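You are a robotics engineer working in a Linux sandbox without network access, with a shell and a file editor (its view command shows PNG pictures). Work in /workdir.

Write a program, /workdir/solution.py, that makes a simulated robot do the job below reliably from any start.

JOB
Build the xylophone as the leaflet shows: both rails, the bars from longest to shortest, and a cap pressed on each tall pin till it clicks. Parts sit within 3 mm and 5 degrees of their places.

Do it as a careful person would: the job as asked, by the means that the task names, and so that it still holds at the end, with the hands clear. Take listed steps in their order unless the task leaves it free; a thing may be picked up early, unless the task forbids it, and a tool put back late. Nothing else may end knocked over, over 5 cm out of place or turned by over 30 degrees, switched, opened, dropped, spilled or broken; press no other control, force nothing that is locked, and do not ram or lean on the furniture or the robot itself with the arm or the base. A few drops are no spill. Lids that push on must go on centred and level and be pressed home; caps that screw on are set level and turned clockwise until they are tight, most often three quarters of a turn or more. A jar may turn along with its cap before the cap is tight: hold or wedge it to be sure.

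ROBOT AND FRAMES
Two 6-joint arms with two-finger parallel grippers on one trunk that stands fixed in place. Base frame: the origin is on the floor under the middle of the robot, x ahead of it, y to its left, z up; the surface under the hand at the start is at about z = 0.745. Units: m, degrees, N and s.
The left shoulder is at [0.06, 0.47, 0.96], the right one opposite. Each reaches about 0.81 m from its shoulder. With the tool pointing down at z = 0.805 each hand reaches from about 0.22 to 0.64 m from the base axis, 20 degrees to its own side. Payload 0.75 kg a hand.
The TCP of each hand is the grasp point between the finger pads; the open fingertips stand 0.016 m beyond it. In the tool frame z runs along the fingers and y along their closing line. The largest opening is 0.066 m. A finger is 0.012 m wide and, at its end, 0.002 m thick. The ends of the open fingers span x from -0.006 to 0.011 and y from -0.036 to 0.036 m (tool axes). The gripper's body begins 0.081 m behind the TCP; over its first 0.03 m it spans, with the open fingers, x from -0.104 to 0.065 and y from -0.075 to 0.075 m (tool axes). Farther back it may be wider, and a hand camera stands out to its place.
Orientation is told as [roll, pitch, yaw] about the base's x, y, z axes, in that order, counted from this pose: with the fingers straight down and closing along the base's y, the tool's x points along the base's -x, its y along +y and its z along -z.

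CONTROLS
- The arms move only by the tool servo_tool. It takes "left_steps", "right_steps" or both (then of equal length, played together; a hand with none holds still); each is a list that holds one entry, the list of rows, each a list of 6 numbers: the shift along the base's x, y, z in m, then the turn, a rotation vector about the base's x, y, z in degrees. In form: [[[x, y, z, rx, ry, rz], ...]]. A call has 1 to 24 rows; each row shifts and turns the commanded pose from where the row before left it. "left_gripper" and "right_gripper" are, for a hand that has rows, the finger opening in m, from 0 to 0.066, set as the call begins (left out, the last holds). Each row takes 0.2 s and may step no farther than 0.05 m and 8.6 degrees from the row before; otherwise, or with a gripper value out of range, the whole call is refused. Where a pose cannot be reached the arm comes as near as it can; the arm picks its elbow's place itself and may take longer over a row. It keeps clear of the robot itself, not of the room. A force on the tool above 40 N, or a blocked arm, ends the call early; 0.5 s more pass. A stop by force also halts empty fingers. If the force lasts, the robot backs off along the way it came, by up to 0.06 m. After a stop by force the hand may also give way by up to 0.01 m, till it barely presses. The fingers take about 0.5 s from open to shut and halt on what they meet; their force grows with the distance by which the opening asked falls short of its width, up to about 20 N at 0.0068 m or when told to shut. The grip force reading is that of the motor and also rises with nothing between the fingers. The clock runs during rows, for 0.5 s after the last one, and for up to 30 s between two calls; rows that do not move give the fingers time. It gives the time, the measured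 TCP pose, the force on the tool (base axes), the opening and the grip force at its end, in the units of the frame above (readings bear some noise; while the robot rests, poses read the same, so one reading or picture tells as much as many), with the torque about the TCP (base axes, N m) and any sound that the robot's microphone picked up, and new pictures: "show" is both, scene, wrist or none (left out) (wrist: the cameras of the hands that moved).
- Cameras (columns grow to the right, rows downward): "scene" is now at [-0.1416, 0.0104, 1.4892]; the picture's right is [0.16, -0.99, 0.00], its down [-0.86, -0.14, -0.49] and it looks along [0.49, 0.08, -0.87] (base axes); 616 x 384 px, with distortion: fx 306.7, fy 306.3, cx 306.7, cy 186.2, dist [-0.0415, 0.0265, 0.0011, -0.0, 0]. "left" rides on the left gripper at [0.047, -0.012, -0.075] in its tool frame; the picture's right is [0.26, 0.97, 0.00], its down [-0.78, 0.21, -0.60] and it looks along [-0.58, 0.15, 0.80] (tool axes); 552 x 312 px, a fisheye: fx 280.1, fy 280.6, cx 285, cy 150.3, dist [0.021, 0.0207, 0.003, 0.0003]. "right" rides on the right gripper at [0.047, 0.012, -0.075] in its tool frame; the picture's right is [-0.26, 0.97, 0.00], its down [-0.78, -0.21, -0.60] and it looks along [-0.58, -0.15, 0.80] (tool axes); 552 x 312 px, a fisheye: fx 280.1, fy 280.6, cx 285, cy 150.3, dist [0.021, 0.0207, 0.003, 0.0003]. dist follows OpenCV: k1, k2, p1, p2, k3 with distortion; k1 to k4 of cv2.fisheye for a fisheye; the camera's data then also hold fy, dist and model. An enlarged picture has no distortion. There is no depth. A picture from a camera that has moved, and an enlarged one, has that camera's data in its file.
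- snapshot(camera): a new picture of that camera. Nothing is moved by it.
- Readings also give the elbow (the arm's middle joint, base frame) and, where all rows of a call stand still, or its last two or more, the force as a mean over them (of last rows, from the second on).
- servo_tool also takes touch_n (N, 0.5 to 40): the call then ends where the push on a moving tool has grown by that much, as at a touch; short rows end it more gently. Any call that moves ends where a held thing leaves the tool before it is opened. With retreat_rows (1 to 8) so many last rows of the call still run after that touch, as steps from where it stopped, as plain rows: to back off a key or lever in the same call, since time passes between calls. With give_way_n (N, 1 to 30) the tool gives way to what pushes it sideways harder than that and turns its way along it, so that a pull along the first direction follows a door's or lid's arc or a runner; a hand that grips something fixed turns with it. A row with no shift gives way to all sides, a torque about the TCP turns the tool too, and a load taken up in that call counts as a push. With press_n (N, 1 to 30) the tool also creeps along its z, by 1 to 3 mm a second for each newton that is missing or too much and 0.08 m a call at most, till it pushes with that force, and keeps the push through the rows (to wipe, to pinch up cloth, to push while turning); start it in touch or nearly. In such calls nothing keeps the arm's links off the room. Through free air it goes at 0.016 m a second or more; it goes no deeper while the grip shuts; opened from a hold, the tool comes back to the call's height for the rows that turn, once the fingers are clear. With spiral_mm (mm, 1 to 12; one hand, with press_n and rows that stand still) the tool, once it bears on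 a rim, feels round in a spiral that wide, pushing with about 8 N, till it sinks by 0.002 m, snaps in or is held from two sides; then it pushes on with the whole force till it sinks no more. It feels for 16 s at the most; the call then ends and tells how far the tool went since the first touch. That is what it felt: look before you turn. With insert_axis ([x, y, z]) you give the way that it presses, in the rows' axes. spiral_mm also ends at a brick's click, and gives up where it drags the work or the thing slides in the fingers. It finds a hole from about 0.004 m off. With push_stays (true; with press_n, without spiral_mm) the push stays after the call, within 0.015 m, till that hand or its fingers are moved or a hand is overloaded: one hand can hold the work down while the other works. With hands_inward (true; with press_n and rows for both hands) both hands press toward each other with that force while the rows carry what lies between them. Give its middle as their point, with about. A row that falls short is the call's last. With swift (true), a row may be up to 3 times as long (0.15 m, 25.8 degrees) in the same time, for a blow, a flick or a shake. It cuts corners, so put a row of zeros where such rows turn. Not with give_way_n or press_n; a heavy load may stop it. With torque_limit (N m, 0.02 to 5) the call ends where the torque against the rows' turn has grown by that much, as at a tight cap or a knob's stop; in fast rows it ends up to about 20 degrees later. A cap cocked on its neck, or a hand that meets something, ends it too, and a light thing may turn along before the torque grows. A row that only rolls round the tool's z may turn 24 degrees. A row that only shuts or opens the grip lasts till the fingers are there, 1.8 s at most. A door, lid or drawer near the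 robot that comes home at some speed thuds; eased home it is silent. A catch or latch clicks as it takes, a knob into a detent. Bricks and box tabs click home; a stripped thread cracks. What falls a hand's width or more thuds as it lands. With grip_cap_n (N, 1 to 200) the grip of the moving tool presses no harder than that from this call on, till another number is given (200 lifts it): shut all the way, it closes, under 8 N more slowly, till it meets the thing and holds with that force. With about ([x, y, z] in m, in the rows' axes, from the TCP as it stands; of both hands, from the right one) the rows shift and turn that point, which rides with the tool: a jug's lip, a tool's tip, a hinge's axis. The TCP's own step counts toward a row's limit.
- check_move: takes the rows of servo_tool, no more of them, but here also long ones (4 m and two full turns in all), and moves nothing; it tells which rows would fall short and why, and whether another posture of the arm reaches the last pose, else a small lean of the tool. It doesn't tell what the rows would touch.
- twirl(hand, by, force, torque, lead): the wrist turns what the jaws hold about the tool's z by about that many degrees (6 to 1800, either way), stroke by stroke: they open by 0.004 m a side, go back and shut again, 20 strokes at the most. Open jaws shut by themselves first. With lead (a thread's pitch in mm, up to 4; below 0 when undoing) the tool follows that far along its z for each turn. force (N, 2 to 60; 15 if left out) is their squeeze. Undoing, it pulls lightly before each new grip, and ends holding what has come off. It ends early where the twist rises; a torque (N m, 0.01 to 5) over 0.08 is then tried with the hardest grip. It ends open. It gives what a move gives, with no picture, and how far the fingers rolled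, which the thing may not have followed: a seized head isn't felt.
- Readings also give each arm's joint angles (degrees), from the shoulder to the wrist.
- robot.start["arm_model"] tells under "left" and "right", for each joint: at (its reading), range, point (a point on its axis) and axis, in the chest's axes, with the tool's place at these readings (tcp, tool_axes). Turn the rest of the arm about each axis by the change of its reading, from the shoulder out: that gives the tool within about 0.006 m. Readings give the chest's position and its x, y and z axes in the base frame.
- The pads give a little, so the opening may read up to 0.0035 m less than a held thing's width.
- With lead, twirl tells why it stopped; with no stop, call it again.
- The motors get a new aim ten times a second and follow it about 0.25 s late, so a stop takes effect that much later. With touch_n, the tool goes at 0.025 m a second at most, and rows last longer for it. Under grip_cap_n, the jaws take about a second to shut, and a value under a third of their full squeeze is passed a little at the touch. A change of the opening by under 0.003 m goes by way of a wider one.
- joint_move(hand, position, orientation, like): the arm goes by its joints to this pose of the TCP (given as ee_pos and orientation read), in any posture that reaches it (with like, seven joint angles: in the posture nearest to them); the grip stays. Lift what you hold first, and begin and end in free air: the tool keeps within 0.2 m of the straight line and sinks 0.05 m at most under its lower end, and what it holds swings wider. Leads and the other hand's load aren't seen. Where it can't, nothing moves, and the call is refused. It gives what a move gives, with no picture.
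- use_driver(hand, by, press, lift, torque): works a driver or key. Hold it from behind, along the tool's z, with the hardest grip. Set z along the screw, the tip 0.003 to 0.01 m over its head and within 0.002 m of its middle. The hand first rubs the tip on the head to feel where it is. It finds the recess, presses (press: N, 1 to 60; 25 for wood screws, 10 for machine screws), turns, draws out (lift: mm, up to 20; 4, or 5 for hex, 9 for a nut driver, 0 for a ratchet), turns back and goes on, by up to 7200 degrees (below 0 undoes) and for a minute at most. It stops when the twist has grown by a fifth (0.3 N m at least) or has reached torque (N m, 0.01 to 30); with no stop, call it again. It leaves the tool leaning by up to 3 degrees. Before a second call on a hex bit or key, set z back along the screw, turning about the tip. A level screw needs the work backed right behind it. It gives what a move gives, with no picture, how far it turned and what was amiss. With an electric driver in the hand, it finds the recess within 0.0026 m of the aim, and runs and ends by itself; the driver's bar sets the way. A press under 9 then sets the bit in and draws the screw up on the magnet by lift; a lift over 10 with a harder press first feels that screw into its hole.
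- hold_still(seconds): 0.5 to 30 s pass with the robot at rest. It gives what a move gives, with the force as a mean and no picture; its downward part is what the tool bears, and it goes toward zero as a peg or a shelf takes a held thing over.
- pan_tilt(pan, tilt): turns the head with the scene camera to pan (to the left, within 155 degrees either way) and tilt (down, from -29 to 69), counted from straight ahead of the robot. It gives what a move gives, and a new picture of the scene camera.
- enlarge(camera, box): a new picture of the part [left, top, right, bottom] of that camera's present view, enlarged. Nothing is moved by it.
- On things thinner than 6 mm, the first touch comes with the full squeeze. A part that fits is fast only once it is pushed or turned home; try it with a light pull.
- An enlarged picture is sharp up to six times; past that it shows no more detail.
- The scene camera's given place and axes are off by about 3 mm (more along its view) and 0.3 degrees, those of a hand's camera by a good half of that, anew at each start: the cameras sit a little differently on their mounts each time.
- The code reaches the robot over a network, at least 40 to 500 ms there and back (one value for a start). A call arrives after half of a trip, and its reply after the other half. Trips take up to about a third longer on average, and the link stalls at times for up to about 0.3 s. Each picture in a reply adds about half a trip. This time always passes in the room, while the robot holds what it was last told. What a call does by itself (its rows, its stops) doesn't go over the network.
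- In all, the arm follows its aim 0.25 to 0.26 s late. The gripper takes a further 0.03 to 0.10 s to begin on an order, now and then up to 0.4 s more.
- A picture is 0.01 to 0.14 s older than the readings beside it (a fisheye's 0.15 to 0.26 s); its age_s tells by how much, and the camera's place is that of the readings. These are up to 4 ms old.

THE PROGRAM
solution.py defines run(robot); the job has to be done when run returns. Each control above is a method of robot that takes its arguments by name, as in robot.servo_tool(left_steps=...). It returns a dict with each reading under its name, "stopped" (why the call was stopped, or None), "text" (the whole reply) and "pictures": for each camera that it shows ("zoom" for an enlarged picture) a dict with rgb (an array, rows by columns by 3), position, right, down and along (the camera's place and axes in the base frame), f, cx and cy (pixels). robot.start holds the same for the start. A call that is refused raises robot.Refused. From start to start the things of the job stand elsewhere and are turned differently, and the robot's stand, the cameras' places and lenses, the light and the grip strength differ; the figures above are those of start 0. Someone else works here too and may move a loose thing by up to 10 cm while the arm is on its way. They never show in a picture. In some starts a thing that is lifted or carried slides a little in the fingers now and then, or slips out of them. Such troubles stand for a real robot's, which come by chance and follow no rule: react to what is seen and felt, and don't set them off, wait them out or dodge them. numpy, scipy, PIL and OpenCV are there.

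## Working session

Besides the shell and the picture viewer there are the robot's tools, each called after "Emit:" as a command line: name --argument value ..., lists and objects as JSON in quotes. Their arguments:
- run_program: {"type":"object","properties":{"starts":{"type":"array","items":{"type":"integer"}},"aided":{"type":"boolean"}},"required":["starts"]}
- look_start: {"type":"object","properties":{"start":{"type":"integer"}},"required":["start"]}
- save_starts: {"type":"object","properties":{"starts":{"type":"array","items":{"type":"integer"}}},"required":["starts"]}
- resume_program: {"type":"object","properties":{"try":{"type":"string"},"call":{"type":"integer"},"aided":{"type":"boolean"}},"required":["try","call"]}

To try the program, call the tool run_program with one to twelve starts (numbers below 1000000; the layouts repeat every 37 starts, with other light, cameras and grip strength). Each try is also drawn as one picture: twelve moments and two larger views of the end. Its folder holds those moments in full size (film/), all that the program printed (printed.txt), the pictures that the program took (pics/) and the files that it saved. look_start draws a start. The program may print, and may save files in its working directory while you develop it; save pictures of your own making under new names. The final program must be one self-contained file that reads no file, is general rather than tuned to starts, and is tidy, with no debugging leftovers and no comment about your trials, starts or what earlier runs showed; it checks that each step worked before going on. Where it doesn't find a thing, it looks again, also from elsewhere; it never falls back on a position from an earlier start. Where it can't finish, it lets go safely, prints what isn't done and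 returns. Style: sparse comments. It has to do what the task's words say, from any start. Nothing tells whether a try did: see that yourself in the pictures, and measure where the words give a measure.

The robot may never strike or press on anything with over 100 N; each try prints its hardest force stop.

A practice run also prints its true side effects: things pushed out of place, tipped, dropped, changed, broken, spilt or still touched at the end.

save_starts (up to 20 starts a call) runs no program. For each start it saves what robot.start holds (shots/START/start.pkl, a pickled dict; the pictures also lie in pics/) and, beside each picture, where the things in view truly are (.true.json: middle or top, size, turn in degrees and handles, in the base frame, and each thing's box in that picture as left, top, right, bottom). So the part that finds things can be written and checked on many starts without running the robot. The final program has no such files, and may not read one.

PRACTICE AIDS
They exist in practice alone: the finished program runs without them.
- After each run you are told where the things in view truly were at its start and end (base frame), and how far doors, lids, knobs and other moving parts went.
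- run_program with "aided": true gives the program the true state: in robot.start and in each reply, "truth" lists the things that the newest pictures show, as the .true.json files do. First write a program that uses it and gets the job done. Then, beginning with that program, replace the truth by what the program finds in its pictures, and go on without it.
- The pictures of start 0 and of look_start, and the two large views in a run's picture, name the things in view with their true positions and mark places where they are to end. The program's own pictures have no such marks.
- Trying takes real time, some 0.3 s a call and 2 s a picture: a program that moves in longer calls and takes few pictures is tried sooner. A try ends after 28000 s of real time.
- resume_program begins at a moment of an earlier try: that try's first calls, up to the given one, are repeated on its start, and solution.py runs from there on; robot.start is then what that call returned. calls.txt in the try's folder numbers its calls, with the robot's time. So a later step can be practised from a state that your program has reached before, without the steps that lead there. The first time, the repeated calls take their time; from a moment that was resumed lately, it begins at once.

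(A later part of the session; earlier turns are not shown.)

Emit:
run_program --starts '[445,449,453,458,462,467,471,472,474,476,478,479]'

```text
start 445: the program ran to its end; ended at 1343 s after 896 calls; force stops 0; side effects: none; picture: runs/046_start445/film.png
truly, at the start (base frame, m): xylophone base middle [0.585, 0.13, 0.772], turned -90.0 degrees; walnut pin rail middle [0.419, 0.101, 0.776], turned -86.0 degrees; maple pin rail middle [0.324, 0.131, 0.754], turned -89.0 degrees; longest padauk bar middle [0.665, 0.426, 0.762], turned 77.0 degrees; second padauk bar middle [0.531, 0.426, 0.762], turned -90.0 degrees; third padauk bar middle [0.588, 0.423, 0.762], turned -90.0 degrees; fourth padauk bar middle [0.44, 0.542, 0.76], turned 122.0 degrees; fifth padauk bar middle [0.599, -0.173, 0.762], turned 97.0 degrees; sixth padauk bar middle [0.474, -0.152, 0.762], turned -90.0 degrees; seventh padauk bar middle [0.652, -0.169, 0.762], turned -94.0 degrees; shortest padauk bar middle [0.531, -0.144, 0.762], turned -90.0 degrees; pin cap middle [0.718, 0.224, 0.752], turned 91.0 degrees; pin cap middle [0.433, 0.309, 0.763], turned 11.0 degrees; pin cap middle [0.367, 0.529, 0.763], turned 28.0 degrees; pin cap middle [0.527, 0.549, 0.752], turned 84.0 degrees; pin cap middle [0.515, -0.291, 0.752], turned 47.0 degrees
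truly, at the end (base frame, m): xylophone base middle [0.565, 0.134, 0.772], turned -85.0 degrees; walnut pin rail middle [0.523, 0.131, 0.794], turned -83.0 degrees; maple pin rail middle [0.606, 0.137, 0.789], turned -88.0 degrees; longest padauk bar middle [0.552, 0.28, 0.8], turned 4.0 degrees; second padauk bar middle [0.556, 0.239, 0.8], turned 4.0 degrees; third padauk bar middle [0.559, 0.197, 0.8], turned 4.0 degrees; fourth padauk bar middle [0.562, 0.155, 0.8], turned -176.0 degrees; fifth padauk bar middle [0.566, 0.113, 0.8], turned 4.0 degrees; sixth padauk bar middle [0.569, 0.071, 0.8], turned -176.0 degrees; seventh padauk bar middle [0.573, 0.029, 0.8], turned -177.0 degrees; shortest padauk bar middle [0.576, -0.012, 0.8], turned -176.0 degrees; pin cap middle [0.526, 0.11, 0.813], turned -79.0 degrees; pin cap middle [0.52, 0.152, 0.813], turned 16.0 degrees; pin cap middle [0.515, 0.193, 0.813], turned 4.0 degrees; pin cap middle [0.509, 0.235, 0.813], turned 32.0 degrees; pin cap middle [0.542, -0.015, 0.813], turned 2.0 degrees
Looking again: the part slipped out of the fingers
Looking again: the fingers are stopped on their way down
Looking again: the part slipped out of the fingers
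Looking again: bar 5 is not where it was
The xylophone is built.

start 449: the program ran to its end; ended at 908 s after 611 calls; force stops 0; side effects: none; picture: runs/046_start449/film.png
truly, at the start (base frame, m): xylophone base middle [0.535, -0.02, 0.772], turned -90.0 degrees; walnut pin rail middle [0.365, -0.02, 0.776], turned -90.0 degrees; maple pin rail middle [0.418, -0.02, 0.771], turned -90.0 degrees; longest padauk bar middle [0.632, 0.372, 0.762], turned -78.0 degrees; second padauk bar middle [0.481, 0.276, 0.762], turned -90.0 degrees; third padauk bar middle [0.474, 0.407, 0.757], turned 14.0 degrees; fourth padauk bar middle [0.327, 0.248, 0.762], turned -94.0 degrees; fifth padauk bar middle [0.538, -0.305, 0.762], turned -90.0 degrees; sixth padauk bar middle [0.427, -0.332, 0.762], turned -176.0 degrees; seventh padauk bar middle [0.654, -0.337, 0.76], turned 136.0 degrees; shortest padauk bar middle [0.36, -0.44, 0.759], turned -141.0 degrees; pin cap middle [0.326, -0.069, 0.763], turned -138.0 degrees; pin cap middle [0.289, 0.039, 0.752], turned -94.0 degrees; pin cap middle [0.437, 0.332, 0.763], turned 159.0 degrees; pin cap middle [0.408, 0.279, 0.763], turned -50.0 degrees; pin cap middle [0.569, -0.405, 0.763], turned 69.0 degrees
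truly, at the end (base frame, m): xylophone base middle [0.536, -0.02, 0.772], turned -90.0 degrees; walnut pin rail middle [0.494, -0.019, 0.794], turned -87.0 degrees; maple pin rail middle [0.577, -0.02, 0.789], turned -93.0 degrees; longest padauk bar middle [0.534, 0.127, 0.8], turned 0.0 degrees; second padauk bar middle [0.534, 0.085, 0.8], turned 0.0 degrees; third padauk bar middle [0.534, 0.043, 0.8], turned 180.0 degrees; fourth padauk bar middle [0.535, 0.002, 0.8], turned 180.0 degrees; fifth padauk bar middle [0.535, -0.04, 0.8], turned 180.0 degrees; sixth padauk bar middle [0.535, -0.083, 0.8], turned -1.0 degrees; seventh padauk bar middle [0.535, -0.124, 0.8], turned -180.0 degrees; shortest padauk bar middle [0.535, -0.166, 0.8], turned 0.0 degrees; pin cap middle [0.495, -0.04, 0.813], turned -79.0 degrees; pin cap middle [0.49, 0.044, 0.813], turned 54.0 degrees; pin cap middle [0.486, 0.128, 0.813], turned 139.0 degrees; pin cap middle [0.488, 0.086, 0.813], turned -61.0 degrees; pin cap middle [0.499, -0.124, 0.813], turned 29.0 degrees
The xylophone is built.

start 453: the program ran to its end; ended at 814 s after 582 calls; force stops 0; side effects: none; picture: runs/046_start453/film.png
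truly, at the start (base frame, m): xylophone base middle [0.535, 0.03, 0.772], turned -90.0 degrees; walnut pin rail middle [0.325, 0.014, 0.776], turned 80.0 degrees; maple pin rail middle [0.418, 0.03, 0.771], turned -90.0 degrees; longest padauk bar middle [0.595, 0.33, 0.762], turned -90.0 degrees; second padauk bar middle [0.328, 0.398, 0.762], turned -88.0 degrees; third padauk bar middle [0.521, 0.371, 0.762], turned -79.0 degrees; fourth padauk bar middle [0.424, 0.319, 0.762], turned -90.0 degrees; fifth padauk bar middle [0.538, -0.255, 0.762], turned -90.0 degrees; sixth padauk bar middle [0.408, -0.402, 0.751], turned 174.0 degrees; seventh padauk bar middle [0.651, -0.278, 0.76], turned 134.0 degrees; shortest padauk bar middle [0.481, -0.244, 0.762], turned -90.0 degrees; pin cap middle [0.386, 0.138, 0.763], turned 2.0 degrees; pin cap middle [0.484, 0.24, 0.763], turned -4.0 degrees; pin cap middle [0.383, 0.412, 0.763], turned -20.0 degrees; pin cap middle [0.661, 0.287, 0.752], turned 61.0 degrees; pin cap middle [0.408, -0.345, 0.763], turned 62.0 degrees
truly, at the end (base frame, m): xylophone base middle [0.536, 0.029, 0.772], turned -90.0 degrees; walnut pin rail middle [0.494, 0.03, 0.794], turned 93.0 degrees; maple pin rail middle [0.577, 0.029, 0.789], turned -93.0 degrees; longest padauk bar middle [0.536, 0.176, 0.8], turned 0.0 degrees; second padauk bar middle [0.536, 0.135, 0.8], turned 179.0 degrees; third padauk bar middle [0.536, 0.092, 0.8], turned 0.0 degrees; fourth padauk bar middle [0.536, 0.05, 0.8], turned 180.0 degrees; fifth padauk bar middle [0.536, 0.008, 0.8], turned 180.0 degrees; sixth padauk bar middle [0.536, -0.033, 0.8], turned 0.0 degrees; seventh padauk bar middle [0.535, -0.075, 0.8], turned -180.0 degrees; shortest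 padauk bar middle [0.535, -0.117, 0.8], turned 180.0 degrees; pin cap middle [0.491, 0.093, 0.813], turned 2.0 degrees; pin cap middle [0.49, 0.135, 0.813], turned -14.0 degrees; pin cap middle [0.488, 0.177, 0.813], turned -51.0 degrees; pin cap middle [0.493, 0.051, 0.813], turned 52.0 degrees; pin cap middle [0.499, -0.075, 0.813], turned 3.0 degrees
The xylophone is built.

start 458: the program ran to its end; ended at 1040 s after 684 calls; force stops 0; side effects: none; picture: runs/046_start458/film.png
truly, at the start (base frame, m): xylophone base middle [0.535, -0.02, 0.772], turned -90.0 degrees; walnut pin rail middle [0.365, -0.02, 0.776], turned -90.0 degrees; maple pin rail middle [0.418, -0.02, 0.771], turned -90.0 degrees; longest padauk bar middle [0.622, 0.311, 0.762], turned 103.0 degrees; second padauk bar middle [0.481, 0.276, 0.762], turned -90.0 degrees; third padauk bar middle [0.538, 0.273, 0.762], turned -90.0 degrees; fourth padauk bar middle [0.43, 0.317, 0.762], turned 82.0 degrees; fifth padauk bar middle [0.385, -0.438, 0.758], turned 11.0 degrees; sixth padauk bar middle [0.305, -0.305, 0.762], turned 76.0 degrees; seventh padauk bar middle [0.627, -0.327, 0.762], turned 38.0 degrees; shortest padauk bar middle [0.468, -0.335, 0.762], turned -117.0 degrees; pin cap middle [0.301, 0.14, 0.763], turned 123.0 degrees; pin cap middle [0.637, 0.199, 0.763], turned -70.0 degrees; pin cap middle [0.309, 0.375, 0.763], turned -180.0 degrees; pin cap middle [0.327, 0.175, 0.763], turned -101.0 degrees; pin cap middle [0.628, -0.242, 0.763], turned -171.0 degrees
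truly, at the end (base frame, m): xylophone base middle [0.535, -0.019, 0.772], turned -90.0 degrees; walnut pin rail middle [0.493, -0.019, 0.794], turned -87.0 degrees; maple pin rail middle [0.576, -0.02, 0.789], turned -93.0 degrees; longest padauk bar middle [0.535, 0.128, 0.8], turned 180.0 degrees; second padauk bar middle [0.535, 0.086, 0.8], turned 180.0 degrees; third padauk bar middle [0.535, 0.044, 0.8], turned 180.0 degrees; fourth padauk bar middle [0.535, 0.002, 0.8], turned 0.0 degrees; fifth padauk bar middle [0.535, -0.039, 0.8], turned 179.0 degrees; sixth padauk bar middle [0.535, -0.082, 0.8], turned 179.0 degrees; seventh padauk bar middle [0.534, -0.124, 0.8], turned 0.0 degrees; shortest padauk bar middle [0.534, -0.166, 0.8], turned 179.0 degrees; pin cap middle [0.49, 0.044, 0.813], turned 43.0 degrees; pin cap middle [0.494, -0.04, 0.813], turned -151.0 degrees; pin cap middle [0.486, 0.128, 0.813], turned 109.0 degrees; pin cap middle [0.488, 0.086, 0.813], turned -161.0 degrees; pin cap middle [0.492, 0.002, 0.813], turned 40.0 degrees
Looking again: bar 5 has slid in the fingers too far for the arm's reach
The xylophone is built.

start 462: the program ran to its end; ended at 973 s after 695 calls; force stops 0; side effects: none; picture: runs/046_start462/film.png
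truly, at the start (base frame, m): xylophone base middle [0.531, -0.032, 0.772], turned -88.0 degrees; walnut pin rail middle [0.361, -0.038, 0.776], turned -88.0 degrees; maple pin rail middle [0.414, -0.036, 0.771], turned -88.0 degrees; longest padauk bar middle [0.581, 0.27, 0.762], turned -88.0 degrees; second padauk bar middle [0.467, 0.262, 0.762], turned -88.0 degrees; third padauk bar middle [0.524, 0.261, 0.762], turned -88.0 degrees; fourth padauk bar middle [0.41, 0.253, 0.762], turned -88.0 degrees; fifth padauk bar middle [0.544, -0.317, 0.762], turned -88.0 degrees; sixth padauk bar middle [0.404, -0.415, 0.762], turned -12.0 degrees; seventh padauk bar middle [0.614, -0.349, 0.762], turned 115.0 degrees; shortest padauk bar middle [0.447, -0.287, 0.762], turned -152.0 degrees; pin cap middle [0.321, 0.101, 0.763], turned -98.0 degrees; pin cap middle [0.312, -0.046, 0.763], turned -87.0 degrees; pin cap middle [0.278, 0.17, 0.752], turned -45.0 degrees; pin cap middle [0.417, 0.408, 0.752], turned -5.0 degrees; pin cap middle [0.603, -0.242, 0.763], turned 72.0 degrees
truly, at the end (base frame, m): xylophone base middle [0.531, -0.032, 0.772], turned -88.0 degrees; walnut pin rail middle [0.49, -0.034, 0.794], turned -85.0 degrees; maple pin rail middle [0.573, -0.03, 0.789], turned -91.0 degrees; longest padauk bar middle [0.526, 0.114, 0.8], turned 2.0 degrees; second padauk bar middle [0.528, 0.073, 0.8], turned -178.0 degrees; third padauk bar middle [0.529, 0.031, 0.8], turned 2.0 degrees; fourth padauk bar middle [0.531, -0.011, 0.8], turned 3.0 degrees; fifth padauk bar middle [0.532, -0.053, 0.8], turned -178.0 degrees; sixth padauk bar middle [0.533, -0.096, 0.8], turned -177.0 degrees; seventh padauk bar middle [0.535, -0.137, 0.8], turned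 -178.0 degrees; shortest padauk bar middle [0.536, -0.179, 0.8], turned 2.0 degrees; pin cap middle [0.484, 0.029, 0.813], turned -146.0 degrees; pin cap middle [0.491, -0.055, 0.813], turned -127.0 degrees; pin cap middle [0.481, 0.071, 0.813], turned 106.0 degrees; pin cap middle [0.477, 0.113, 0.813], turned -2.0 degrees; pin cap middle [0.495, -0.097, 0.813], turned 148.0 degrees
Looking again: the part slipped out of the fingers
Looking again: a cap does not click onto its pin
Looking again: the left arm does not get there
The xylophone is built.

start 467: the program ran to its end; ended at 876 s after 628 calls; force stops 0; side effects: none; picture: runs/046_start467/film.png
truly, at the start (base frame, m): xylophone base middle [0.535, -0.02, 0.772], turned -90.0 degrees; walnut pin rail middle [0.365, -0.02, 0.776], turned -90.0 degrees; maple pin rail middle [0.418, -0.02, 0.771], turned -90.0 degrees; longest padauk bar middle [0.61, 0.33, 0.762], turned 93.0 degrees; second padauk bar middle [0.481, 0.276, 0.762], turned -90.0 degrees; third padauk bar middle [0.538, 0.273, 0.762], turned -90.0 degrees; fourth padauk bar middle [0.424, 0.269, 0.762], turned -90.0 degrees; fifth padauk bar middle [0.308, -0.28, 0.762], turned -92.0 degrees; sixth padauk bar middle [0.424, -0.302, 0.762], turned -90.0 degrees; seventh padauk bar middle [0.625, -0.331, 0.762], turned 95.0 degrees; shortest padauk bar middle [0.461, -0.453, 0.751], turned -3.0 degrees; pin cap middle [0.33, 0.071, 0.763], turned 110.0 degrees; pin cap middle [0.379, 0.168, 0.763], turned -132.0 degrees; pin cap middle [0.463, 0.401, 0.752], turned 179.0 degrees; pin cap middle [0.347, 0.172, 0.763], turned 164.0 degrees; pin cap middle [0.636, -0.153, 0.763], turned -142.0 degrees
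truly, at the end (base frame, m): xylophone base middle [0.534, -0.02, 0.772], turned -90.0 degrees; walnut pin rail middle [0.492, -0.02, 0.794], turned -87.0 degrees; maple pin rail middle [0.575, -0.021, 0.789], turned -93.0 degrees; longest padauk bar middle [0.534, 0.127, 0.8], turned 180.0 degrees; second padauk bar middle [0.534, 0.084, 0.8], turned -1.0 degrees; third padauk bar middle [0.533, 0.042, 0.8], turned 0.0 degrees; fourth padauk bar middle [0.533, 0.0, 0.8], turned -1.0 degrees; fifth padauk bar middle [0.533, -0.042, 0.8], turned 180.0 degrees; sixth padauk bar middle [0.533, -0.084, 0.8], turned 179.0 degrees; seventh padauk bar middle [0.532, -0.125, 0.8], turned 0.0 degrees; shortest padauk bar middle [0.532, -0.167, 0.8], turned -180.0 degrees; pin cap middle [0.491, 0.001, 0.813], turned 50.0 degrees; pin cap middle [0.489, 0.043, 0.813], turned -152.0 degrees; pin cap middle [0.485, 0.127, 0.813], turned 108.0 degrees; pin cap middle [0.487, 0.085, 0.813], turned 115.0 degrees; pin cap middle [0.493, -0.041, 0.813], turned 8.0 degrees
The xylophone is built.

start 471: the program ran to its end; ended at 907 s after 601 calls; force stops 2, the hardest at 40 N; side effects: none; picture: runs/046_start471/film.png
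truly, at the start (base frame, m): xylophone base middle [0.535, -0.02, 0.772], turned -90.0 degrees; walnut pin rail middle [0.35, -0.044, 0.776], turned -90.0 degrees; maple pin rail middle [0.418, -0.02, 0.771], turned -90.0 degrees; longest padauk bar middle [0.595, 0.28, 0.762], turned -90.0 degrees; second padauk bar middle [0.528, 0.262, 0.762], turned 70.0 degrees; third padauk bar middle [0.419, 0.409, 0.751], turned 3.0 degrees; fourth padauk bar middle [0.424, 0.269, 0.762], turned -90.0 degrees; fifth padauk bar middle [0.574, -0.407, 0.762], turned 82.0 degrees; sixth padauk bar middle [0.424, -0.302, 0.762], turned -90.0 degrees; seventh padauk bar middle [0.653, -0.376, 0.759], turned 72.0 degrees; shortest padauk bar middle [0.335, -0.354, 0.762], turned 99.0 degrees; pin cap middle [0.382, 0.071, 0.763], turned 104.0 degrees; pin cap middle [0.304, -0.061, 0.763], turned -169.0 degrees; pin cap middle [0.287, 0.25, 0.752], turned 19.0 degrees; pin cap middle [0.384, 0.208, 0.763], turned 179.0 degrees; pin cap middle [0.585, -0.265, 0.763], turned 39.0 degrees
truly, at the end (base frame, m): xylophone base middle [0.534, -0.02, 0.772], turned -90.0 degrees; walnut pin rail middle [0.493, -0.02, 0.794], turned -87.0 degrees; maple pin rail middle [0.576, -0.021, 0.789], turned -93.0 degrees; longest padauk bar middle [0.534, 0.126, 0.8], turned 0.0 degrees; second padauk bar middle [0.534, 0.085, 0.8], turned 0.0 degrees; third padauk bar middle [0.534, 0.043, 0.8], turned 180.0 degrees; fourth padauk bar middle [0.534, 0.001, 0.8], turned 0.0 degrees; fifth padauk bar middle [0.534, -0.041, 0.8], turned 0.0 degrees; sixth padauk bar middle [0.534, -0.083, 0.8], turned 179.0 degrees; seventh padauk bar middle [0.534, -0.125, 0.8], turned 0.0 degrees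; shortest padauk bar middle [0.534, -0.168, 0.8], turned -1.0 degrees; pin cap middle [0.49, 0.043, 0.813], turned 104.0 degrees; pin cap middle [0.492, 0.001, 0.813], turned -118.0 degrees; pin cap middle [0.486, 0.127, 0.813], turned 17.0 degrees; pin cap middle [0.488, 0.085, 0.813], turned 178.0 degrees; pin cap middle [0.494, -0.041, 0.813], turned -11.0 degrees
The xylophone is built.

start 472: the program ran to its end; ended at 1103 s after 661 calls; force stops 0; side effects: none; picture: runs/046_start472/film.png
truly, at the start (base frame, m): xylophone base middle [0.534, -0.03, 0.772], turned -91.0 degrees; walnut pin rail middle [0.364, -0.026, 0.776], turned -91.0 degrees; maple pin rail middle [0.417, -0.027, 0.771], turned -91.0 degrees; longest padauk bar middle [0.577, 0.332, 0.762], turned 101.0 degrees; second padauk bar middle [0.486, 0.268, 0.762], turned -91.0 degrees; third padauk bar middle [0.422, 0.408, 0.751], turned -178.0 degrees; fourth padauk bar middle [0.429, 0.261, 0.762], turned -91.0 degrees; fifth padauk bar middle [0.532, -0.315, 0.762], turned -91.0 degrees; sixth padauk bar middle [0.426, -0.317, 0.762], turned 80.0 degrees; seventh padauk bar middle [0.627, -0.34, 0.762], turned -107.0 degrees; shortest padauk bar middle [0.475, -0.303, 0.762], turned -91.0 degrees; pin cap middle [0.32, 0.09, 0.763], turned 0.0 degrees; pin cap middle [0.276, 0.027, 0.752], turned -159.0 degrees; pin cap middle [0.599, 0.216, 0.763], turned 127.0 degrees; pin cap middle [0.326, 0.207, 0.763], turned 90.0 degrees; pin cap middle [0.313, -0.458, 0.752], turned -77.0 degrees
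truly, at the end (base frame, m): xylophone base middle [0.533, -0.03, 0.772], turned -91.0 degrees; walnut pin rail middle [0.491, -0.028, 0.794], turned -88.0 degrees; maple pin rail middle [0.574, -0.031, 0.789], turned -94.0 degrees; longest padauk bar middle [0.536, 0.117, 0.8], turned 179.0 degrees; second padauk bar middle [0.535, 0.075, 0.8], turned -2.0 degrees; third padauk bar middle [0.534, 0.033, 0.8], turned -2.0 degrees; fourth padauk bar middle [0.534, -0.009, 0.8], turned -2.0 degrees; fifth padauk bar middle [0.532, -0.05, 0.8], turned 179.0 degrees; sixth padauk bar middle [0.532, -0.093, 0.8], turned -1.0 degrees; seventh padauk bar middle [0.531, -0.134, 0.8], turned 179.0 degrees; shortest padauk bar middle [0.53, -0.177, 0.8], turned 178.0 degrees; pin cap middle [0.488, 0.077, 0.813], turned -61.0 degrees; pin cap middle [0.489, 0.035, 0.813], turned -48.0 degrees; pin cap middle [0.49, -0.007, 0.813], turned 15.0 degrees; pin cap middle [0.487, 0.119, 0.813], turned 29.0 degrees; pin cap middle [0.493, -0.091, 0.813], turned -148.0 degrees
The xylophone is built.

start 474: the program ran to its end; ended at 975 s after 647 calls; force stops 0; side effects: none; picture: runs/046_start474/film.png
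truly, at the start (base frame, m): xylophone base middle [0.533, -0.028, 0.772], turned -91.0 degrees; walnut pin rail middle [0.285, 0.006, 0.765], turned 90.0 degrees; maple pin rail middle [0.416, -0.026, 0.771], turned -91.0 degrees; longest padauk bar middle [0.478, 0.406, 0.751], turned -9.0 degrees; second padauk bar middle [0.484, 0.269, 0.762], turned -91.0 degrees; third padauk bar middle [0.594, 0.247, 0.762], turned -58.0 degrees; fourth padauk bar middle [0.296, 0.314, 0.758], turned 89.0 degrees; fifth padauk bar middle [0.532, -0.313, 0.762], turned -91.0 degrees; sixth padauk bar middle [0.41, -0.346, 0.762], turned -99.0 degrees; seventh padauk bar middle [0.63, -0.369, 0.762], turned -1.0 degrees; shortest padauk bar middle [0.302, -0.266, 0.762], turned 108.0 degrees; pin cap middle [0.354, 0.034, 0.763], turned 61.0 degrees; pin cap middle [0.317, -0.093, 0.763], turned -154.0 degrees; pin cap middle [0.383, -0.053, 0.763], turned 79.0 degrees; pin cap middle [0.372, 0.078, 0.763], turned 157.0 degrees; pin cap middle [0.493, -0.292, 0.763], turned 45.0 degrees
truly, at the end (base frame, m): xylophone base middle [0.532, -0.029, 0.772], turned -91.0 degrees; walnut pin rail middle [0.49, -0.027, 0.794], turned 91.0 degrees; maple pin rail middle [0.573, -0.029, 0.789], turned -94.0 degrees; longest padauk bar middle [0.535, 0.118, 0.8], turned 178.0 degrees; second padauk bar middle [0.534, 0.077, 0.8], turned -1.0 degrees; third padauk bar middle [0.533, 0.034, 0.8], turned -1.0 degrees; fourth padauk bar middle [0.532, -0.007, 0.8], turned 179.0 degrees; fifth padauk bar middle [0.531, -0.049, 0.8], turned 178.0 degrees; sixth padauk bar middle [0.53, -0.09, 0.8], turned 179.0 degrees; seventh padauk bar middle [0.529, -0.133, 0.8], turned -2.0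 degrees; shortest padauk bar middle [0.527, -0.175, 0.8], turned -1.0 degrees; pin cap middle [0.486, 0.12, 0.813], turned 69.0 degrees; pin cap middle [0.49, -0.048, 0.813], turned 116.0 degrees; pin cap middle [0.489, -0.006, 0.813], turned 77.0 degrees; pin cap middle [0.487, 0.078, 0.813], turned 166.0 degrees; pin cap middle [0.493, -0.132, 0.813], turned -16.0 degrees
Looking again: the fingers missed bar 4
The xylophone is built.

start 476: the program ran to its end; ended at 1023 s after 623 calls; force stops 0; side effects: none; picture: runs/046_start476/film.png
truly, at the start (base frame, m): xylophone base middle [0.526, -0.022, 0.772], turned -91.0 degrees; walnut pin rail middle [0.356, -0.018, 0.776], turned -91.0 degrees; maple pin rail middle [0.409, -0.019, 0.771], turned -91.0 degrees; longest padauk bar middle [0.594, 0.276, 0.762], turned -91.0 degrees; second padauk bar middle [0.48, 0.276, 0.762], turned -91.0 degrees; third padauk bar middle [0.536, 0.27, 0.762], turned -91.0 degrees; fourth padauk bar middle [0.422, 0.27, 0.762], turned -91.0 degrees; fifth padauk bar middle [0.458, -0.427, 0.759], turned 175.0 degrees; sixth padauk bar middle [0.463, -0.298, 0.762], turned 4.0 degrees; seventh padauk bar middle [0.579, -0.301, 0.762], turned -91.0 degrees; shortest padauk bar middle [0.311, -0.27, 0.762], turned -126.0 degrees; pin cap middle [0.31, 0.112, 0.763], turned 44.0 degrees; pin cap middle [0.315, 0.071, 0.763], turned -29.0 degrees; pin cap middle [0.368, 0.41, 0.752], turned 69.0 degrees; pin cap middle [0.311, 0.241, 0.763], turned -156.0 degrees; pin cap middle [0.623, -0.04, 0.763], turned 144.0 degrees
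truly, at the end (base frame, m): xylophone base middle [0.525, -0.022, 0.772], turned -92.0 degrees; walnut pin rail middle [0.483, -0.02, 0.794], turned -89.0 degrees; maple pin rail middle [0.566, -0.023, 0.789], turned -94.0 degrees; longest padauk bar middle [0.528, 0.125, 0.8], turned -2.0 degrees; second padauk bar middle [0.527, 0.083, 0.8], turned -2.0 degrees; third padauk bar middle [0.526, 0.042, 0.8], turned -2.0 degrees; fourth padauk bar middle [0.525, -0.001, 0.8], turned -2.0 degrees; fifth padauk bar middle [0.524, -0.042, 0.8], turned 178.0 degrees; sixth padauk bar middle [0.522, -0.084, 0.8], turned 178.0 degrees; seventh padauk bar middle [0.521, -0.127, 0.8], turned 179.0 degrees; shortest padauk bar middle [0.52, -0.168, 0.8], turned -1.0 degrees; pin cap middle [0.481, 0.043, 0.813], turned -18.0 degrees; pin cap middle [0.482, 0.001, 0.813], turned -91.0 degrees; pin cap middle [0.48, 0.127, 0.813], turned 43.0 degrees; pin cap middle [0.481, 0.085, 0.813], turned 143.0 degrees; pin cap middle [0.483, -0.041, 0.813], turned -98.0 degrees
The xylophone is built.

start 478: the program ran to its end; ended at 933 s after 660 calls; force stops 0; side effects: none; picture: runs/046_start478/film.png
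truly, at the start (base frame, m): xylophone base middle [0.535, -0.02, 0.772], turned -90.0 degrees; walnut pin rail middle [0.365, -0.02, 0.776], turned -90.0 degrees; maple pin rail middle [0.418, -0.02, 0.771], turned -90.0 degrees; longest padauk bar middle [0.613, 0.311, 0.762], turned 93.0 degrees; second padauk bar middle [0.481, 0.276, 0.762], turned -90.0 degrees; third padauk bar middle [0.538, 0.273, 0.762], turned -90.0 degrees; fourth padauk bar middle [0.424, 0.269, 0.762], turned -90.0 degrees; fifth padauk bar middle [0.538, -0.305, 0.762], turned -90.0 degrees; sixth padauk bar middle [0.452, -0.45, 0.751], turned 3.0 degrees; seventh padauk bar middle [0.605, -0.345, 0.762], turned 66.0 degrees; shortest padauk bar middle [0.481, -0.294, 0.762], turned -90.0 degrees; pin cap middle [0.286, -0.086, 0.752], turned -33.0 degrees; pin cap middle [0.315, 0.352, 0.763], turned -129.0 degrees; pin cap middle [0.437, 0.401, 0.752], turned 72.0 degrees; pin cap middle [0.339, -0.435, 0.752], turned -153.0 degrees; pin cap middle [0.68, -0.176, 0.752], turned -92.0 degrees
truly, at the end (base frame, m): xylophone base middle [0.534, -0.019, 0.772], turned -90.0 degrees; walnut pin rail middle [0.492, -0.019, 0.794], turned -87.0 degrees; maple pin rail middle [0.575, -0.019, 0.789], turned -93.0 degrees; longest padauk bar middle [0.534, 0.128, 0.8], turned 179.0 degrees; second padauk bar middle [0.534, 0.085, 0.8], turned 0.0 degrees; third padauk bar middle [0.534, 0.043, 0.8], turned 179.0 degrees; fourth padauk bar middle [0.534, 0.002, 0.8], turned 0.0 degrees; fifth padauk bar middle [0.534, -0.04, 0.8], turned 179.0 degrees; sixth padauk bar middle [0.533, -0.081, 0.8], turned 180.0 degrees; seventh padauk bar middle [0.533, -0.124, 0.8], turned 0.0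 degrees; shortest padauk bar middle [0.533, -0.166, 0.8], turned 179.0 degrees; pin cap middle [0.493, -0.04, 0.815], turned 157.0 degrees; pin cap middle [0.489, 0.044, 0.813], turned 169.0 degrees; pin cap middle [0.487, 0.086, 0.813], turned -61.0 degrees; pin cap middle [0.485, 0.128, 0.813], turned 4.0 degrees; pin cap middle [0.491, 0.002, 0.813], turned 28.0 degrees
The xylophone is built.

start 479: the program ran to its end; ended at 1113 s after 675 calls; force stops 0; side effects: none; picture: runs/046_start479/film.png
truly, at the start (base frame, m): xylophone base middle [0.535, -0.02, 0.772], turned -90.0 degrees; walnut pin rail middle [0.365, -0.02, 0.776], turned -90.0 degrees; maple pin rail middle [0.418, -0.02, 0.771], turned -90.0 degrees; longest padauk bar middle [0.595, 0.28, 0.762], turned -90.0 degrees; second padauk bar middle [0.481, 0.276, 0.762], turned -90.0 degrees; third padauk bar middle [0.547, 0.382, 0.762], turned -90.0 degrees; fourth padauk bar middle [0.424, 0.269, 0.762], turned -90.0 degrees; fifth padauk bar middle [0.39, -0.425, 0.76], turned 7.0 degrees; sixth padauk bar middle [0.405, -0.271, 0.762], turned 100.0 degrees; seventh padauk bar middle [0.577, -0.362, 0.762], turned -95.0 degrees; shortest padauk bar middle [0.308, -0.241, 0.762], turned -103.0 degrees; pin cap middle [0.327, 0.181, 0.763], turned 18.0 degrees; pin cap middle [0.552, 0.243, 0.763], turned 154.0 degrees; pin cap middle [0.293, 0.272, 0.752], turned 95.0 degrees; pin cap middle [0.657, 0.215, 0.752], turned -112.0 degrees; pin cap middle [0.276, -0.337, 0.752], turned 35.0 degrees
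truly, at the end (base frame, m): xylophone base middle [0.532, -0.018, 0.772], turned -91.0 degrees; walnut pin rail middle [0.49, -0.018, 0.794], turned -88.0 degrees; maple pin rail middle [0.573, -0.019, 0.789], turned -94.0 degrees; longest padauk bar middle [0.533, 0.129, 0.8], turned -1.0 degrees; second padauk bar middle [0.532, 0.087, 0.8], turned 179.0 degrees; third padauk bar middle [0.531, 0.044, 0.8], turned 179.0 degrees; fourth padauk bar middle [0.531, 0.003, 0.8], turned -1.0 degrees; fifth padauk bar middle [0.53, -0.04, 0.8], turned 179.0 degrees; sixth padauk bar middle [0.53, -0.082, 0.8], turned -1.0 degrees; seventh padauk bar middle [0.529, -0.124, 0.8], turned 179.0 degrees; shortest padauk bar middle [0.529, -0.166, 0.8], turned -1.0 degrees; pin cap middle [0.485, 0.13, 0.813], turned -13.0 degrees; pin cap middle [0.486, 0.088, 0.813], turned 162.0 degrees; pin cap middle [0.493, -0.123, 0.813], turned -153.0 degrees; pin cap middle [0.489, 0.003, 0.813], turned 17.0 degrees; pin cap middle [0.488, 0.046, 0.813], turned 145.0 degrees
Looking again: bar 4 is not where it was
Looking again: a cap does not click onto its pin
The xylophone is built.
```

```bash
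cd /workdir; ls runs/046_start478; head -5 runs/046_start478/calls.txt; grep -c . runs/046_start478/calls.txt; sed -n '400,665p' runs/046_start478/calls.txt | cut -c1-150 | awk '{printf "%s | ", $0; if (NR%1==0) print ""}' | head -150; cat exp/sheet.py
```

```text
calls.txt
film
film.png
pics
printed.txt
solution.py
1 4.6 s servo_tool
2 6.0 s servo_tool
3 10.6 s servo_tool
4 11.9 s servo_tool
5 13.1 s pan_tilt
660
400 602.4 s servo_tool | 
401 604.8 s servo_tool | 
402 604.8 s enlarge | 
403 605.0 s enlarge | 
404 606.4 s servo_tool | 
405 607.2 s servo_tool | 
406 608.0 s servo_tool | 
407 608.9 s servo_tool | 
408 609.7 s servo_tool | 
409 611.1 s servo_tool | 
410 612.3 s servo_tool | 
411 612.3 s enlarge | 
412 617.0 s servo_tool | 
413 621.6 s servo_tool | 
414 623.2 s servo_tool | 
415 623.2 s enlarge | 
416 623.4 s enlarge | 
417 624.4 s servo_tool | 
418 626.2 s servo_tool | 
419 627.2 s servo_tool | 
420 628.1 s servo_tool | 
421 629.5 s servo_tool | 
422 631.1 s servo_tool | 
423 636.4 s servo_tool | 
424 641.0 s servo_tool | 
425 645.6 s servo_tool | 
426 647.6 s servo_tool | 
427 647.6 s enlarge | 
428 647.8 s enlarge | 
429 649.2 s servo_tool | 
430 650.0 s servo_tool | 
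431 650.9 s servo_tool | 
432 652.1 s servo_tool | 
433 653.5 s servo_tool | 
434 654.8 s servo_tool | 
435 654.8 s enlarge | 
436 659.5 s servo_tool | 
437 664.2 s servo_tool | 
438 665.6 s servo_tool | 
439 665.7 s enlarge | 
440 665.8 s enlarge | 
441 666.9 s servo_tool | 
442 667.6 s servo_tool | 
443 669.4 s servo_tool | 
444 670.4 s servo_tool | 
445 671.4 s servo_tool | 
446 672.7 s servo_tool | 
447 674.3 s servo_tool | 
448 679.1 s servo_tool | 
449 680.8 s servo_tool | 
450 680.9 s enlarge | 
451 681.0 s enlarge | 
452 682.5 s servo_tool | 
453 683.2 s servo_tool | 
454 684.2 s servo_tool | 
455 685.0 s servo_tool | 
456 685.8 s servo_tool | 
457 686.5 s servo_tool | 
458 687.9 s servo_tool | 
459 689.1 s servo_tool | 
460 689.1 s enlarge | 
461 693.8 s servo_tool | 
462 696.4 s servo_tool | 
463 696.4 s enlarge | 
464 696.6 s enlarge | 
465 697.6 s servo_tool | 
466 698.4 s servo_tool | 
467 699.2 s servo_tool | 
468 701.0 s servo_tool | 
469 702.0 s servo_tool | 
470 703.0 s servo_tool | 
471 704.0 s servo_tool | 
472 705.8 s servo_tool | 
473 707.4 s servo_tool | 
474 712.0 s servo_tool | 
475 713.7 s servo_tool | 
476 714.8 s pan_tilt | 
477 714.9 s enlarge | 
478 715.0 s enlarge | 
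479 715.1 s enlarge | 
480 715.2 s enlarge | 
481 715.3 s enlarge | 
482 715.4 s enlarge | 
483 715.5 s enlarge | 
484 715.5 s enlarge | 
485 721.7 s servo_tool | 
486 723.1 s servo_tool | 
487 723.2 s enlarge | 
488 723.4 s enlarge | 
489 724.8 s servo_tool | 
490 725.6 s servo_tool | 
491 726.3 s servo_tool | 
492 727.5 s servo_tool | 
493 728.3 s servo_tool | 
494 729.1 s servo_tool | 
495 729.9 s servo_tool | 
496 731.3 s servo_tool | 
497 732.3 s servo_tool | 
498 733.3 s servo_tool | 
499 734.2 s servo_tool | 
500 735.2 s servo_tool | 
501 736.2 s servo_tool | 
502 737.5 s servo_tool | 
503 738.6 s servo_tool | 
504 740.2 s servo_tool | 
505 744.8 s servo_tool | 
506 746.1 s servo_tool | 
507 747.2 s pan_tilt | 
508 747.3 s enlarge | 
509 747.4 s enlarge | 
510 747.5 s enlarge | 
511 747.6 s enlarge | 
512 747.7 s enlarge | 
513 747.8 s enlarge | 
514 747.9 s enlarge | 
515 748.0 s enlarge | 
516 754.5 s servo_tool | 
517 755.9 s servo_tool | 
518 755.9 s enlarge | 
519 756.1 s enlarge | 
520 757.7 s servo_tool | 
521 758.5 s servo_tool | 
522 759.2 s servo_tool | 
523 760.4 s servo_tool | 
524 761.2 s servo_tool | 
525 762.0 s servo_tool | 
526 762.7 s servo_tool | 
527 764.1 s servo_tool | 
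528 765.1 s servo_tool | 
529 766.0 s servo_tool | 
530 767.0 s servo_tool | 
531 768.0 s servo_tool | 
532 769.0 s servo_tool | 
533 770.1 s servo_tool | 
534 771.3 s servo_tool | 
535 772.9 s servo_tool | 
536 777.6 s servo_tool | 
537 782.3 s servo_tool | 
538 784.3 s servo_tool | 
539 784.3 s enlarge | 
540 784.4 s enlarge | 
541 785.7 s servo_tool | 
542 786.8 s servo_tool | 
543 787.6 s servo_tool | 
544 788.4 s servo_tool | 
545 789.1 s servo_tool | 
546 790.5 s servo_tool | 
547 791.7 s servo_tool | 
548 791.8 s enlarge | 
549 795.2 s servo_tool | 
import glob,os,cv2,numpy as np,json,sys
run='/workdir/runs/'+sys.argv[1]
z=sorted(glob.glob(run+'/pics/*_zoom.png'),key=lambda f:int(os.path.basename(f).split('_')[0]))
L=[l.split() for l in open(run+'/calls.txt') if l[0].isdigit()]
e=[int(l[0]) for l in L if l[3]=='enlarge']; pans=[int(l[0]) for l in L if l[3]=='pan_tilt']; print('pans',pans)
ims=[]; S=int(sys.argv[4]); n=1800//S
for c,f in zip(e,z):
    if int(sys.argv[2])<=c<=int(sys.argv[3]) and not any(0<c-p<9 for p in pans):
        im=cv2.resize(cv2.imread(f),(S,S),interpolation=cv2.INTER_AREA); d=json.load(open(f[:-4]+'.json')); cv2.putText(im,'%d %.2f %.2f'%(c,*d['position'][:2]),(3,S-8),0,.5,(0,255,255),1); ims.append(im)
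ims+=[ims[0]*0]*(-len(ims)%n)
cv2.imwrite('/tmp/m.png',np.vstack([np.hstack(ims[k:k+n]) for k in range(0,len(ims),n)]))
```

View /workdir/runs/046_start478/film.png

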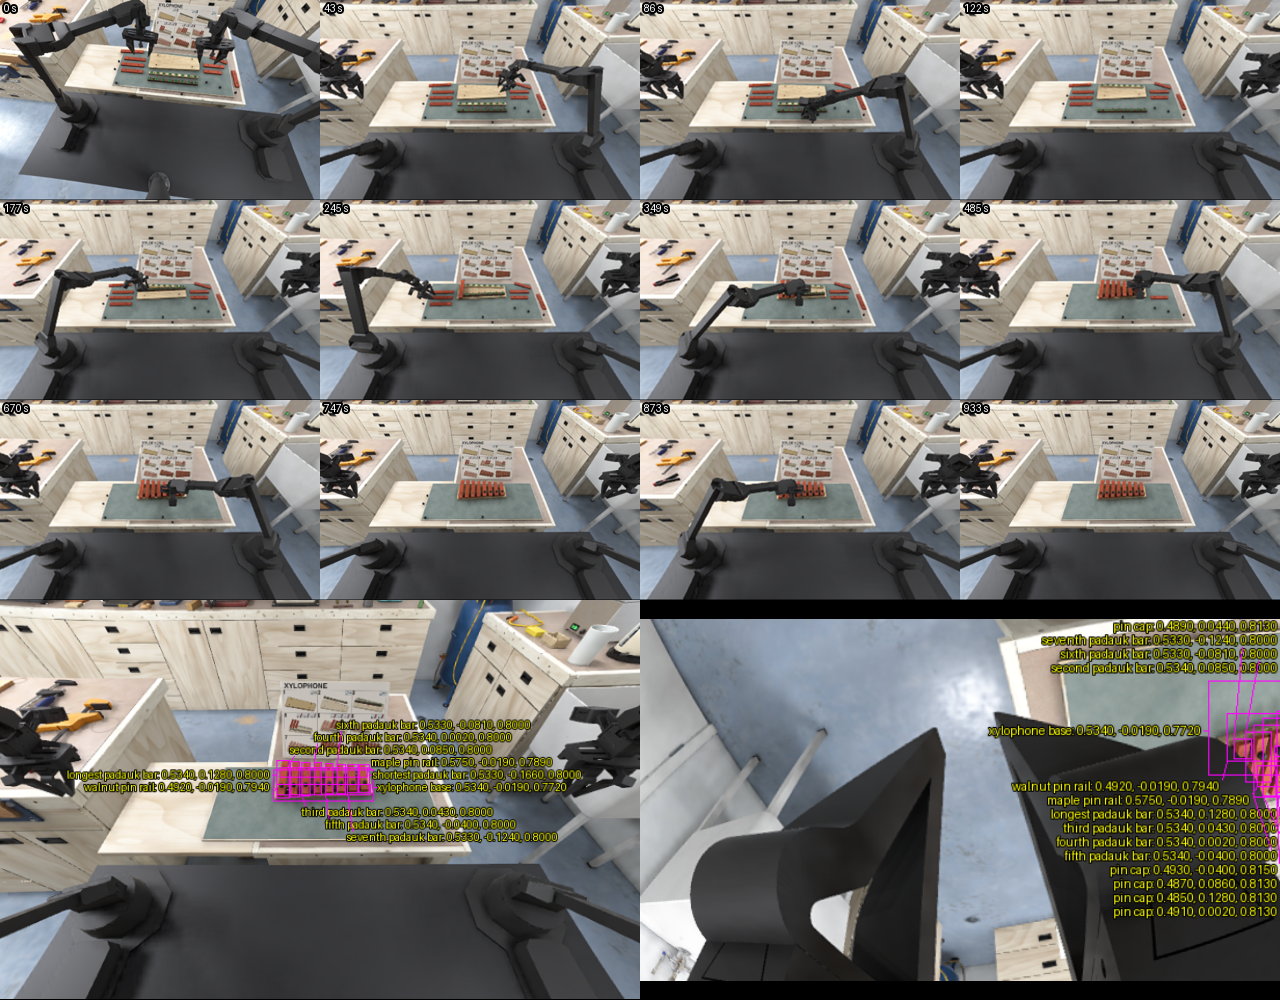

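```bash
cd /workdir && grep -l "pop" runs/*/log.txt | tr '\n' ' '; echo; for f in $(grep -l "pop" runs/03*/log.txt runs/04*/log.txt | tail -4); do echo "== $f"; grep -n -B9 -A22 "pop" $f | grep -v '^[0-9]*-drive\|orient\|  near' | cut -c1-170 | head -60; done
```

```text
runs/027_start14/log.txt runs/031_start17/log.txt runs/031_start8/log.txt runs/032_start39/log.txt runs/032_start41/log.txt runs/032_start45/log.txt runs/033_start82/log.txt runs/036_start119/log.txt runs/036_start124/log.txt runs/036_start49/log.txt runs/036_start53/log.txt runs/036_start55/log.txt runs/036_start77/log.txt runs/037_start119/log.txt runs/037_start154/log.txt runs/038_start154/log.txt runs/038_start185/log.txt runs/038_start204/log.txt runs/043_start408/log.txt runs/043_start417/log.txt 
== runs/038_start185/log.txt
634-held 0.51 19 0.17 bla:0.51 [-0.1 -0.0 0.0 0.0 0.0 -0.0] gap 12.80
635-  pin 0.39 7 0.48 [-0.6 0.8 -0.0 0.0 0.0 0.0]
636-  pic 131 pin
637-  hover 0.92 [0.2 -0.9 12.2]
638-  hover 1.35 [0.8 -1.1 11.1]
639-  thread [-0.2 -0.7 1.0]
640-  press 10 [-0.2 -0.6 -1.2] [-3.2 3.7 10.4]
641-   !!  snap []
642-  press 14 [-0.5 -0.8 -1.7] [11.4 -10.3 4.7]
643:   !!  pop []
644-   !!  snap []
645-  base shift 1.77
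646-travel left 26 [-2.5 0.2 0.7 -0.4 0.1 0.2]
647-  in seat bar 1 0.91 0.97 92 1.49
648-  in seat bar 2 0.89 0.96 87 2.00
649-  in seat bar 3 1.00 0.97 85 0.72
650-  in seat bar 4 0.98 0.92 78 1.07
651-  in seat bar 5 0.94 0.94 77 0.19
652-  in seat bar 6 0.91 0.94 74 0.65
653-  in seat bar 7 0.87 0.88 67 0.82
654-  in seat bar 8 0.87 0.84 61 0.12
655-survey 2 loose; 8 caps []
656-  pic 132 survey
657-MOVE a cap left from 0.487,0.089,0.806 t0 to seat u-2 z10 l30 c0 gap26 call549 t1040
658-travel left 26 [-0.7 1.0 1.3 0.1 -0.1 0.3]
660-  cap [86.7] tilt 0.00 level 806.00 1.14
661-sight a cap 0.88 42 0.19 bla:0.88 [-0.5 0.1 0.0 -0.0 -0.0 0.0]
662-  pic 133 sight a cap
663-  down 0.42 [1.2 -0.2 2.9]
664-  at grip 0.46 [0.4 0.4 -0.3 0.1 -0.1 -0.2]
665-  gripped 12.70 [-0.0 0.2 0.2 0.2 -0.2 -0.2]
== runs/038_start204/log.txt
549-  misses [10.0 2.6 19.7]
550-held 0.74 26 0.48 bla:0.74 [-0.0 0.0 0.0 0.0 -0.0 0.0] gap 13.00
551-  pin 0.24 4 0.80 [-0.2 0.0 0.0 0.0 0.0 0.0]
552-  pic 116 pin
553-  hover 1.58 [-0.5 -1.3 10.4]
554-  hover 1.46 [-1.4 -0.1 9.9]
555-  thread [1.3 0.2 1.0]
556-   !!  snap []
557-  press 10 [0.7 0.2 -1.3] [0.1 -1.4 10.6]
558:   !!  pop []
559-  base shift 1.66
560-travel right 24 [0.3 -1.8 0.1 0.0 0.3 -0.2]
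561-  in seat bar 1 0.98 0.86 82 1.46
562-  in seat bar 2 1.00 0.92 84 0.76
563-  in seat bar 3 1.00 0.89 78 1.19
564-  in seat bar 4 1.00 0.96 82 0.90
565-  in seat bar 5 0.96 0.94 76 0.31
566-  in seat bar 6 0.98 0.96 75 0.49
567-  in seat bar 7 0.96 0.92 70 0.58
568-  in seat bar 8 0.89 0.84 61 0.22
569-survey 7 loose; 8 caps []
570-  pic 117 survey
571-MOVE a cap right from 0.494,-0.155,0.806 t0 to seat u-2 z10 l30 c0 gap26 call430 t848
572-travel right 24 [-2.2 -1.3 -1.4 0.0 0.1 -0.2]
574-  cap [94.2] tilt 0.00 level 806.00 1.73
575-sight a cap 0.96 44 0.24 bla:0.96 [0.2 -0.3 0.0 0.0 0.0 0.0]
576-  pic 118 sight a cap
577-  down 0.54 [2.6 1.6 3.3]
578-  at grip 2.45 [1.3 1.8 0.9 -0.0 0.1 0.2]
579-  gripped 13.20 [1.7 1.1 -0.8 0.1 0.6 0.2]
580-  press 10 [-0.5 0.1 0.0] [5.2 2.0 11.3]
== runs/043_start408/log.txt
632-  misses [13.7 -0.6 20.0]
633-held 0.59 20 0.39 bla:0.59 [-0.0 0.0 0.0 0.0 0.0 0.0] gap 13.00
634-  pin 0.69 11 0.56 [-1.0 0.3 0.0 0.0 0.0 0.0]
635-  pic 131 pin
636-  hover 5.32 [-4.7 1.2 7.8]
637-  hover 0.64 [0.6 -0.0 10.4]
638-  thread [0.5 -0.4 1.1]
639-   !!  snap []
640-  press 10 [0.4 0.2 -0.0] [-0.1 -1.0 13.3]
641:   !!  pop []
642-   !!  snap []
643-  base shift 1.57
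644-travel left 26 [-0.2 0.5 1.6 -0.1 0.3 -0.1]
645-  in seat bar 1 0.91 0.95 87 1.36
646-  in seat bar 2 1.00 0.88 78 0.25
647-  in seat bar 3 1.00 0.88 75 1.11
648-  in seat bar 4 0.98 0.99 81 0.69
649-  in seat bar 5 0.98 0.99 77 1.71
650-  in seat bar 6 0.96 0.96 72 1.93
651-  in seat bar 7 0.98 0.94 68 0.46
652-  in seat bar 8 0.98 0.90 62 0.45
653-survey 7 loose; 8 caps []
654-  pic 132 survey
655-MOVE a cap left from 0.507,0.275,0.806 t0 to seat u-2 z10 l30 c0 gap26 call571 t929
656-travel left 26 [-0.1 -2.1 -3.1 0.3 0.0 -0.3]
658-  cap [88.7 64.2 48.5 46.2] tilt 0.00 level 806.00 2.35
659-sight a cap 0.89 41 0.14 bla:0.89 [-0.4 0.1 0.0 0.0 0.0 -0.0]
660-  pic 133 sight a cap
661-  down 0.30 [0.4 1.0 2.9]
662-  at grip 0.74 [-0.0 0.7 -0.4 -0.2 0.0 -0.3]
663-  gripped 13.20 [-0.1 0.5 -0.3 -0.1 0.1 -0.3]
== runs/043_start417/log.txt
1069-  misses [13.9 1.2 17.7]
1070-held 0.89 33 0.31 bla:0.89 [0.2 -0.0 -0.0 0.0 -0.0 -0.0] gap 12.90
1071-  pin 0.50 9 0.75 [0.2 0.3 -0.0 0.0 0.0 0.0]
1072-  pic 202 pin
1073-  hover 1.69 [-0.0 1.7 12.7]
1074-  hover 0.87 [-0.5 0.6 10.1]
1075-  thread [0.2 -0.7 1.3]
1076-   !!  snap []
1077-  press 10 [0.0 -0.1 -0.8] [-6.5 5.2 11.5]
1078:   !!  pop []
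1079-  base shift 2.39
1080-travel left 20 [-0.3 0.3 3.6 -0.3 0.1 -0.2]
1081-  in seat bar 1 0.91 0.95 93 1.10
1082-  in seat bar 2 0.89 0.88 83 1.08
1083-  in seat bar 3 0.89 0.94 85 0.78
1084-  in seat bar 4 0.91 0.98 85 0.82
1085-  in seat bar 5 0.98 0.99 82 1.44
1086-  in seat bar 6 0.94 0.96 77 0.36
1087-  in seat bar 7 0.93 0.96 74 1.99
1088-  in seat bar 8 0.89 0.95 70 0.47
1089-survey 1 loose; 7 caps []
1090-  pic 203 survey
1091-MOVE a cap left from 0.475,0.084,0.806 t0 to seat u-2 z10 l30 c0 gap26 call920 t1576
1092-travel left 20 [1.8 -0.1 -0.6 0.2 -0.1 0.0]
1094-  cap [73.5 37.5 36.7 32.6] tilt 0.00 level 806.00 1.49
1095-sight a cap 0.74 35 0.23 bla:0.74 [-1.0 -1.7 0.0 0.0 0.0 0.0]
1096-  pic 204 sight a cap
1097-  down 1.19 [-6.2 4.3 3.3]
1098-  at grip 0.64 [0.5 -0.2 -1.1 0.2 -0.1 0.0]
1099-  gripped 12.70 [0.5 -0.4 -1.0 0.1 -0.1 -0.1]
1100-   !!  snap []
```

```bash
cd /workdir && for s in 445 449 453 458 462 467 471 472 474 476 478 479; do echo "$s pans: $(grep pan_tilt runs/046_start$s/calls.txt | cut -d' ' -f1 | tr '\n' ' ') troubles $(grep -c Looking runs/046_start$s/printed.txt)"; done; python3 exp/sheet.py 046_start478 448 545 450
```

```text
445 pans: 4 62 128 147 174 764 796 888  troubles 4
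449 pans: 4 603  troubles 0
453 pans: 5 574  troubles 0
458 pans: 5 292 676  troubles 1
462 pans: 4 144 489 586 687  troubles 3
467 pans: 5 398 620  troubles 0
471 pans: 4 593  troubles 0
472 pans: 4 415 653  troubles 0
474 pans: 5 230 639  troubles 1
476 pans: 5 615  troubles 0
478 pans: 5 476 507 652  troubles 0
479 pans: 5 205 447 667  troubles 2
pans [5, 476, 507, 652]
```

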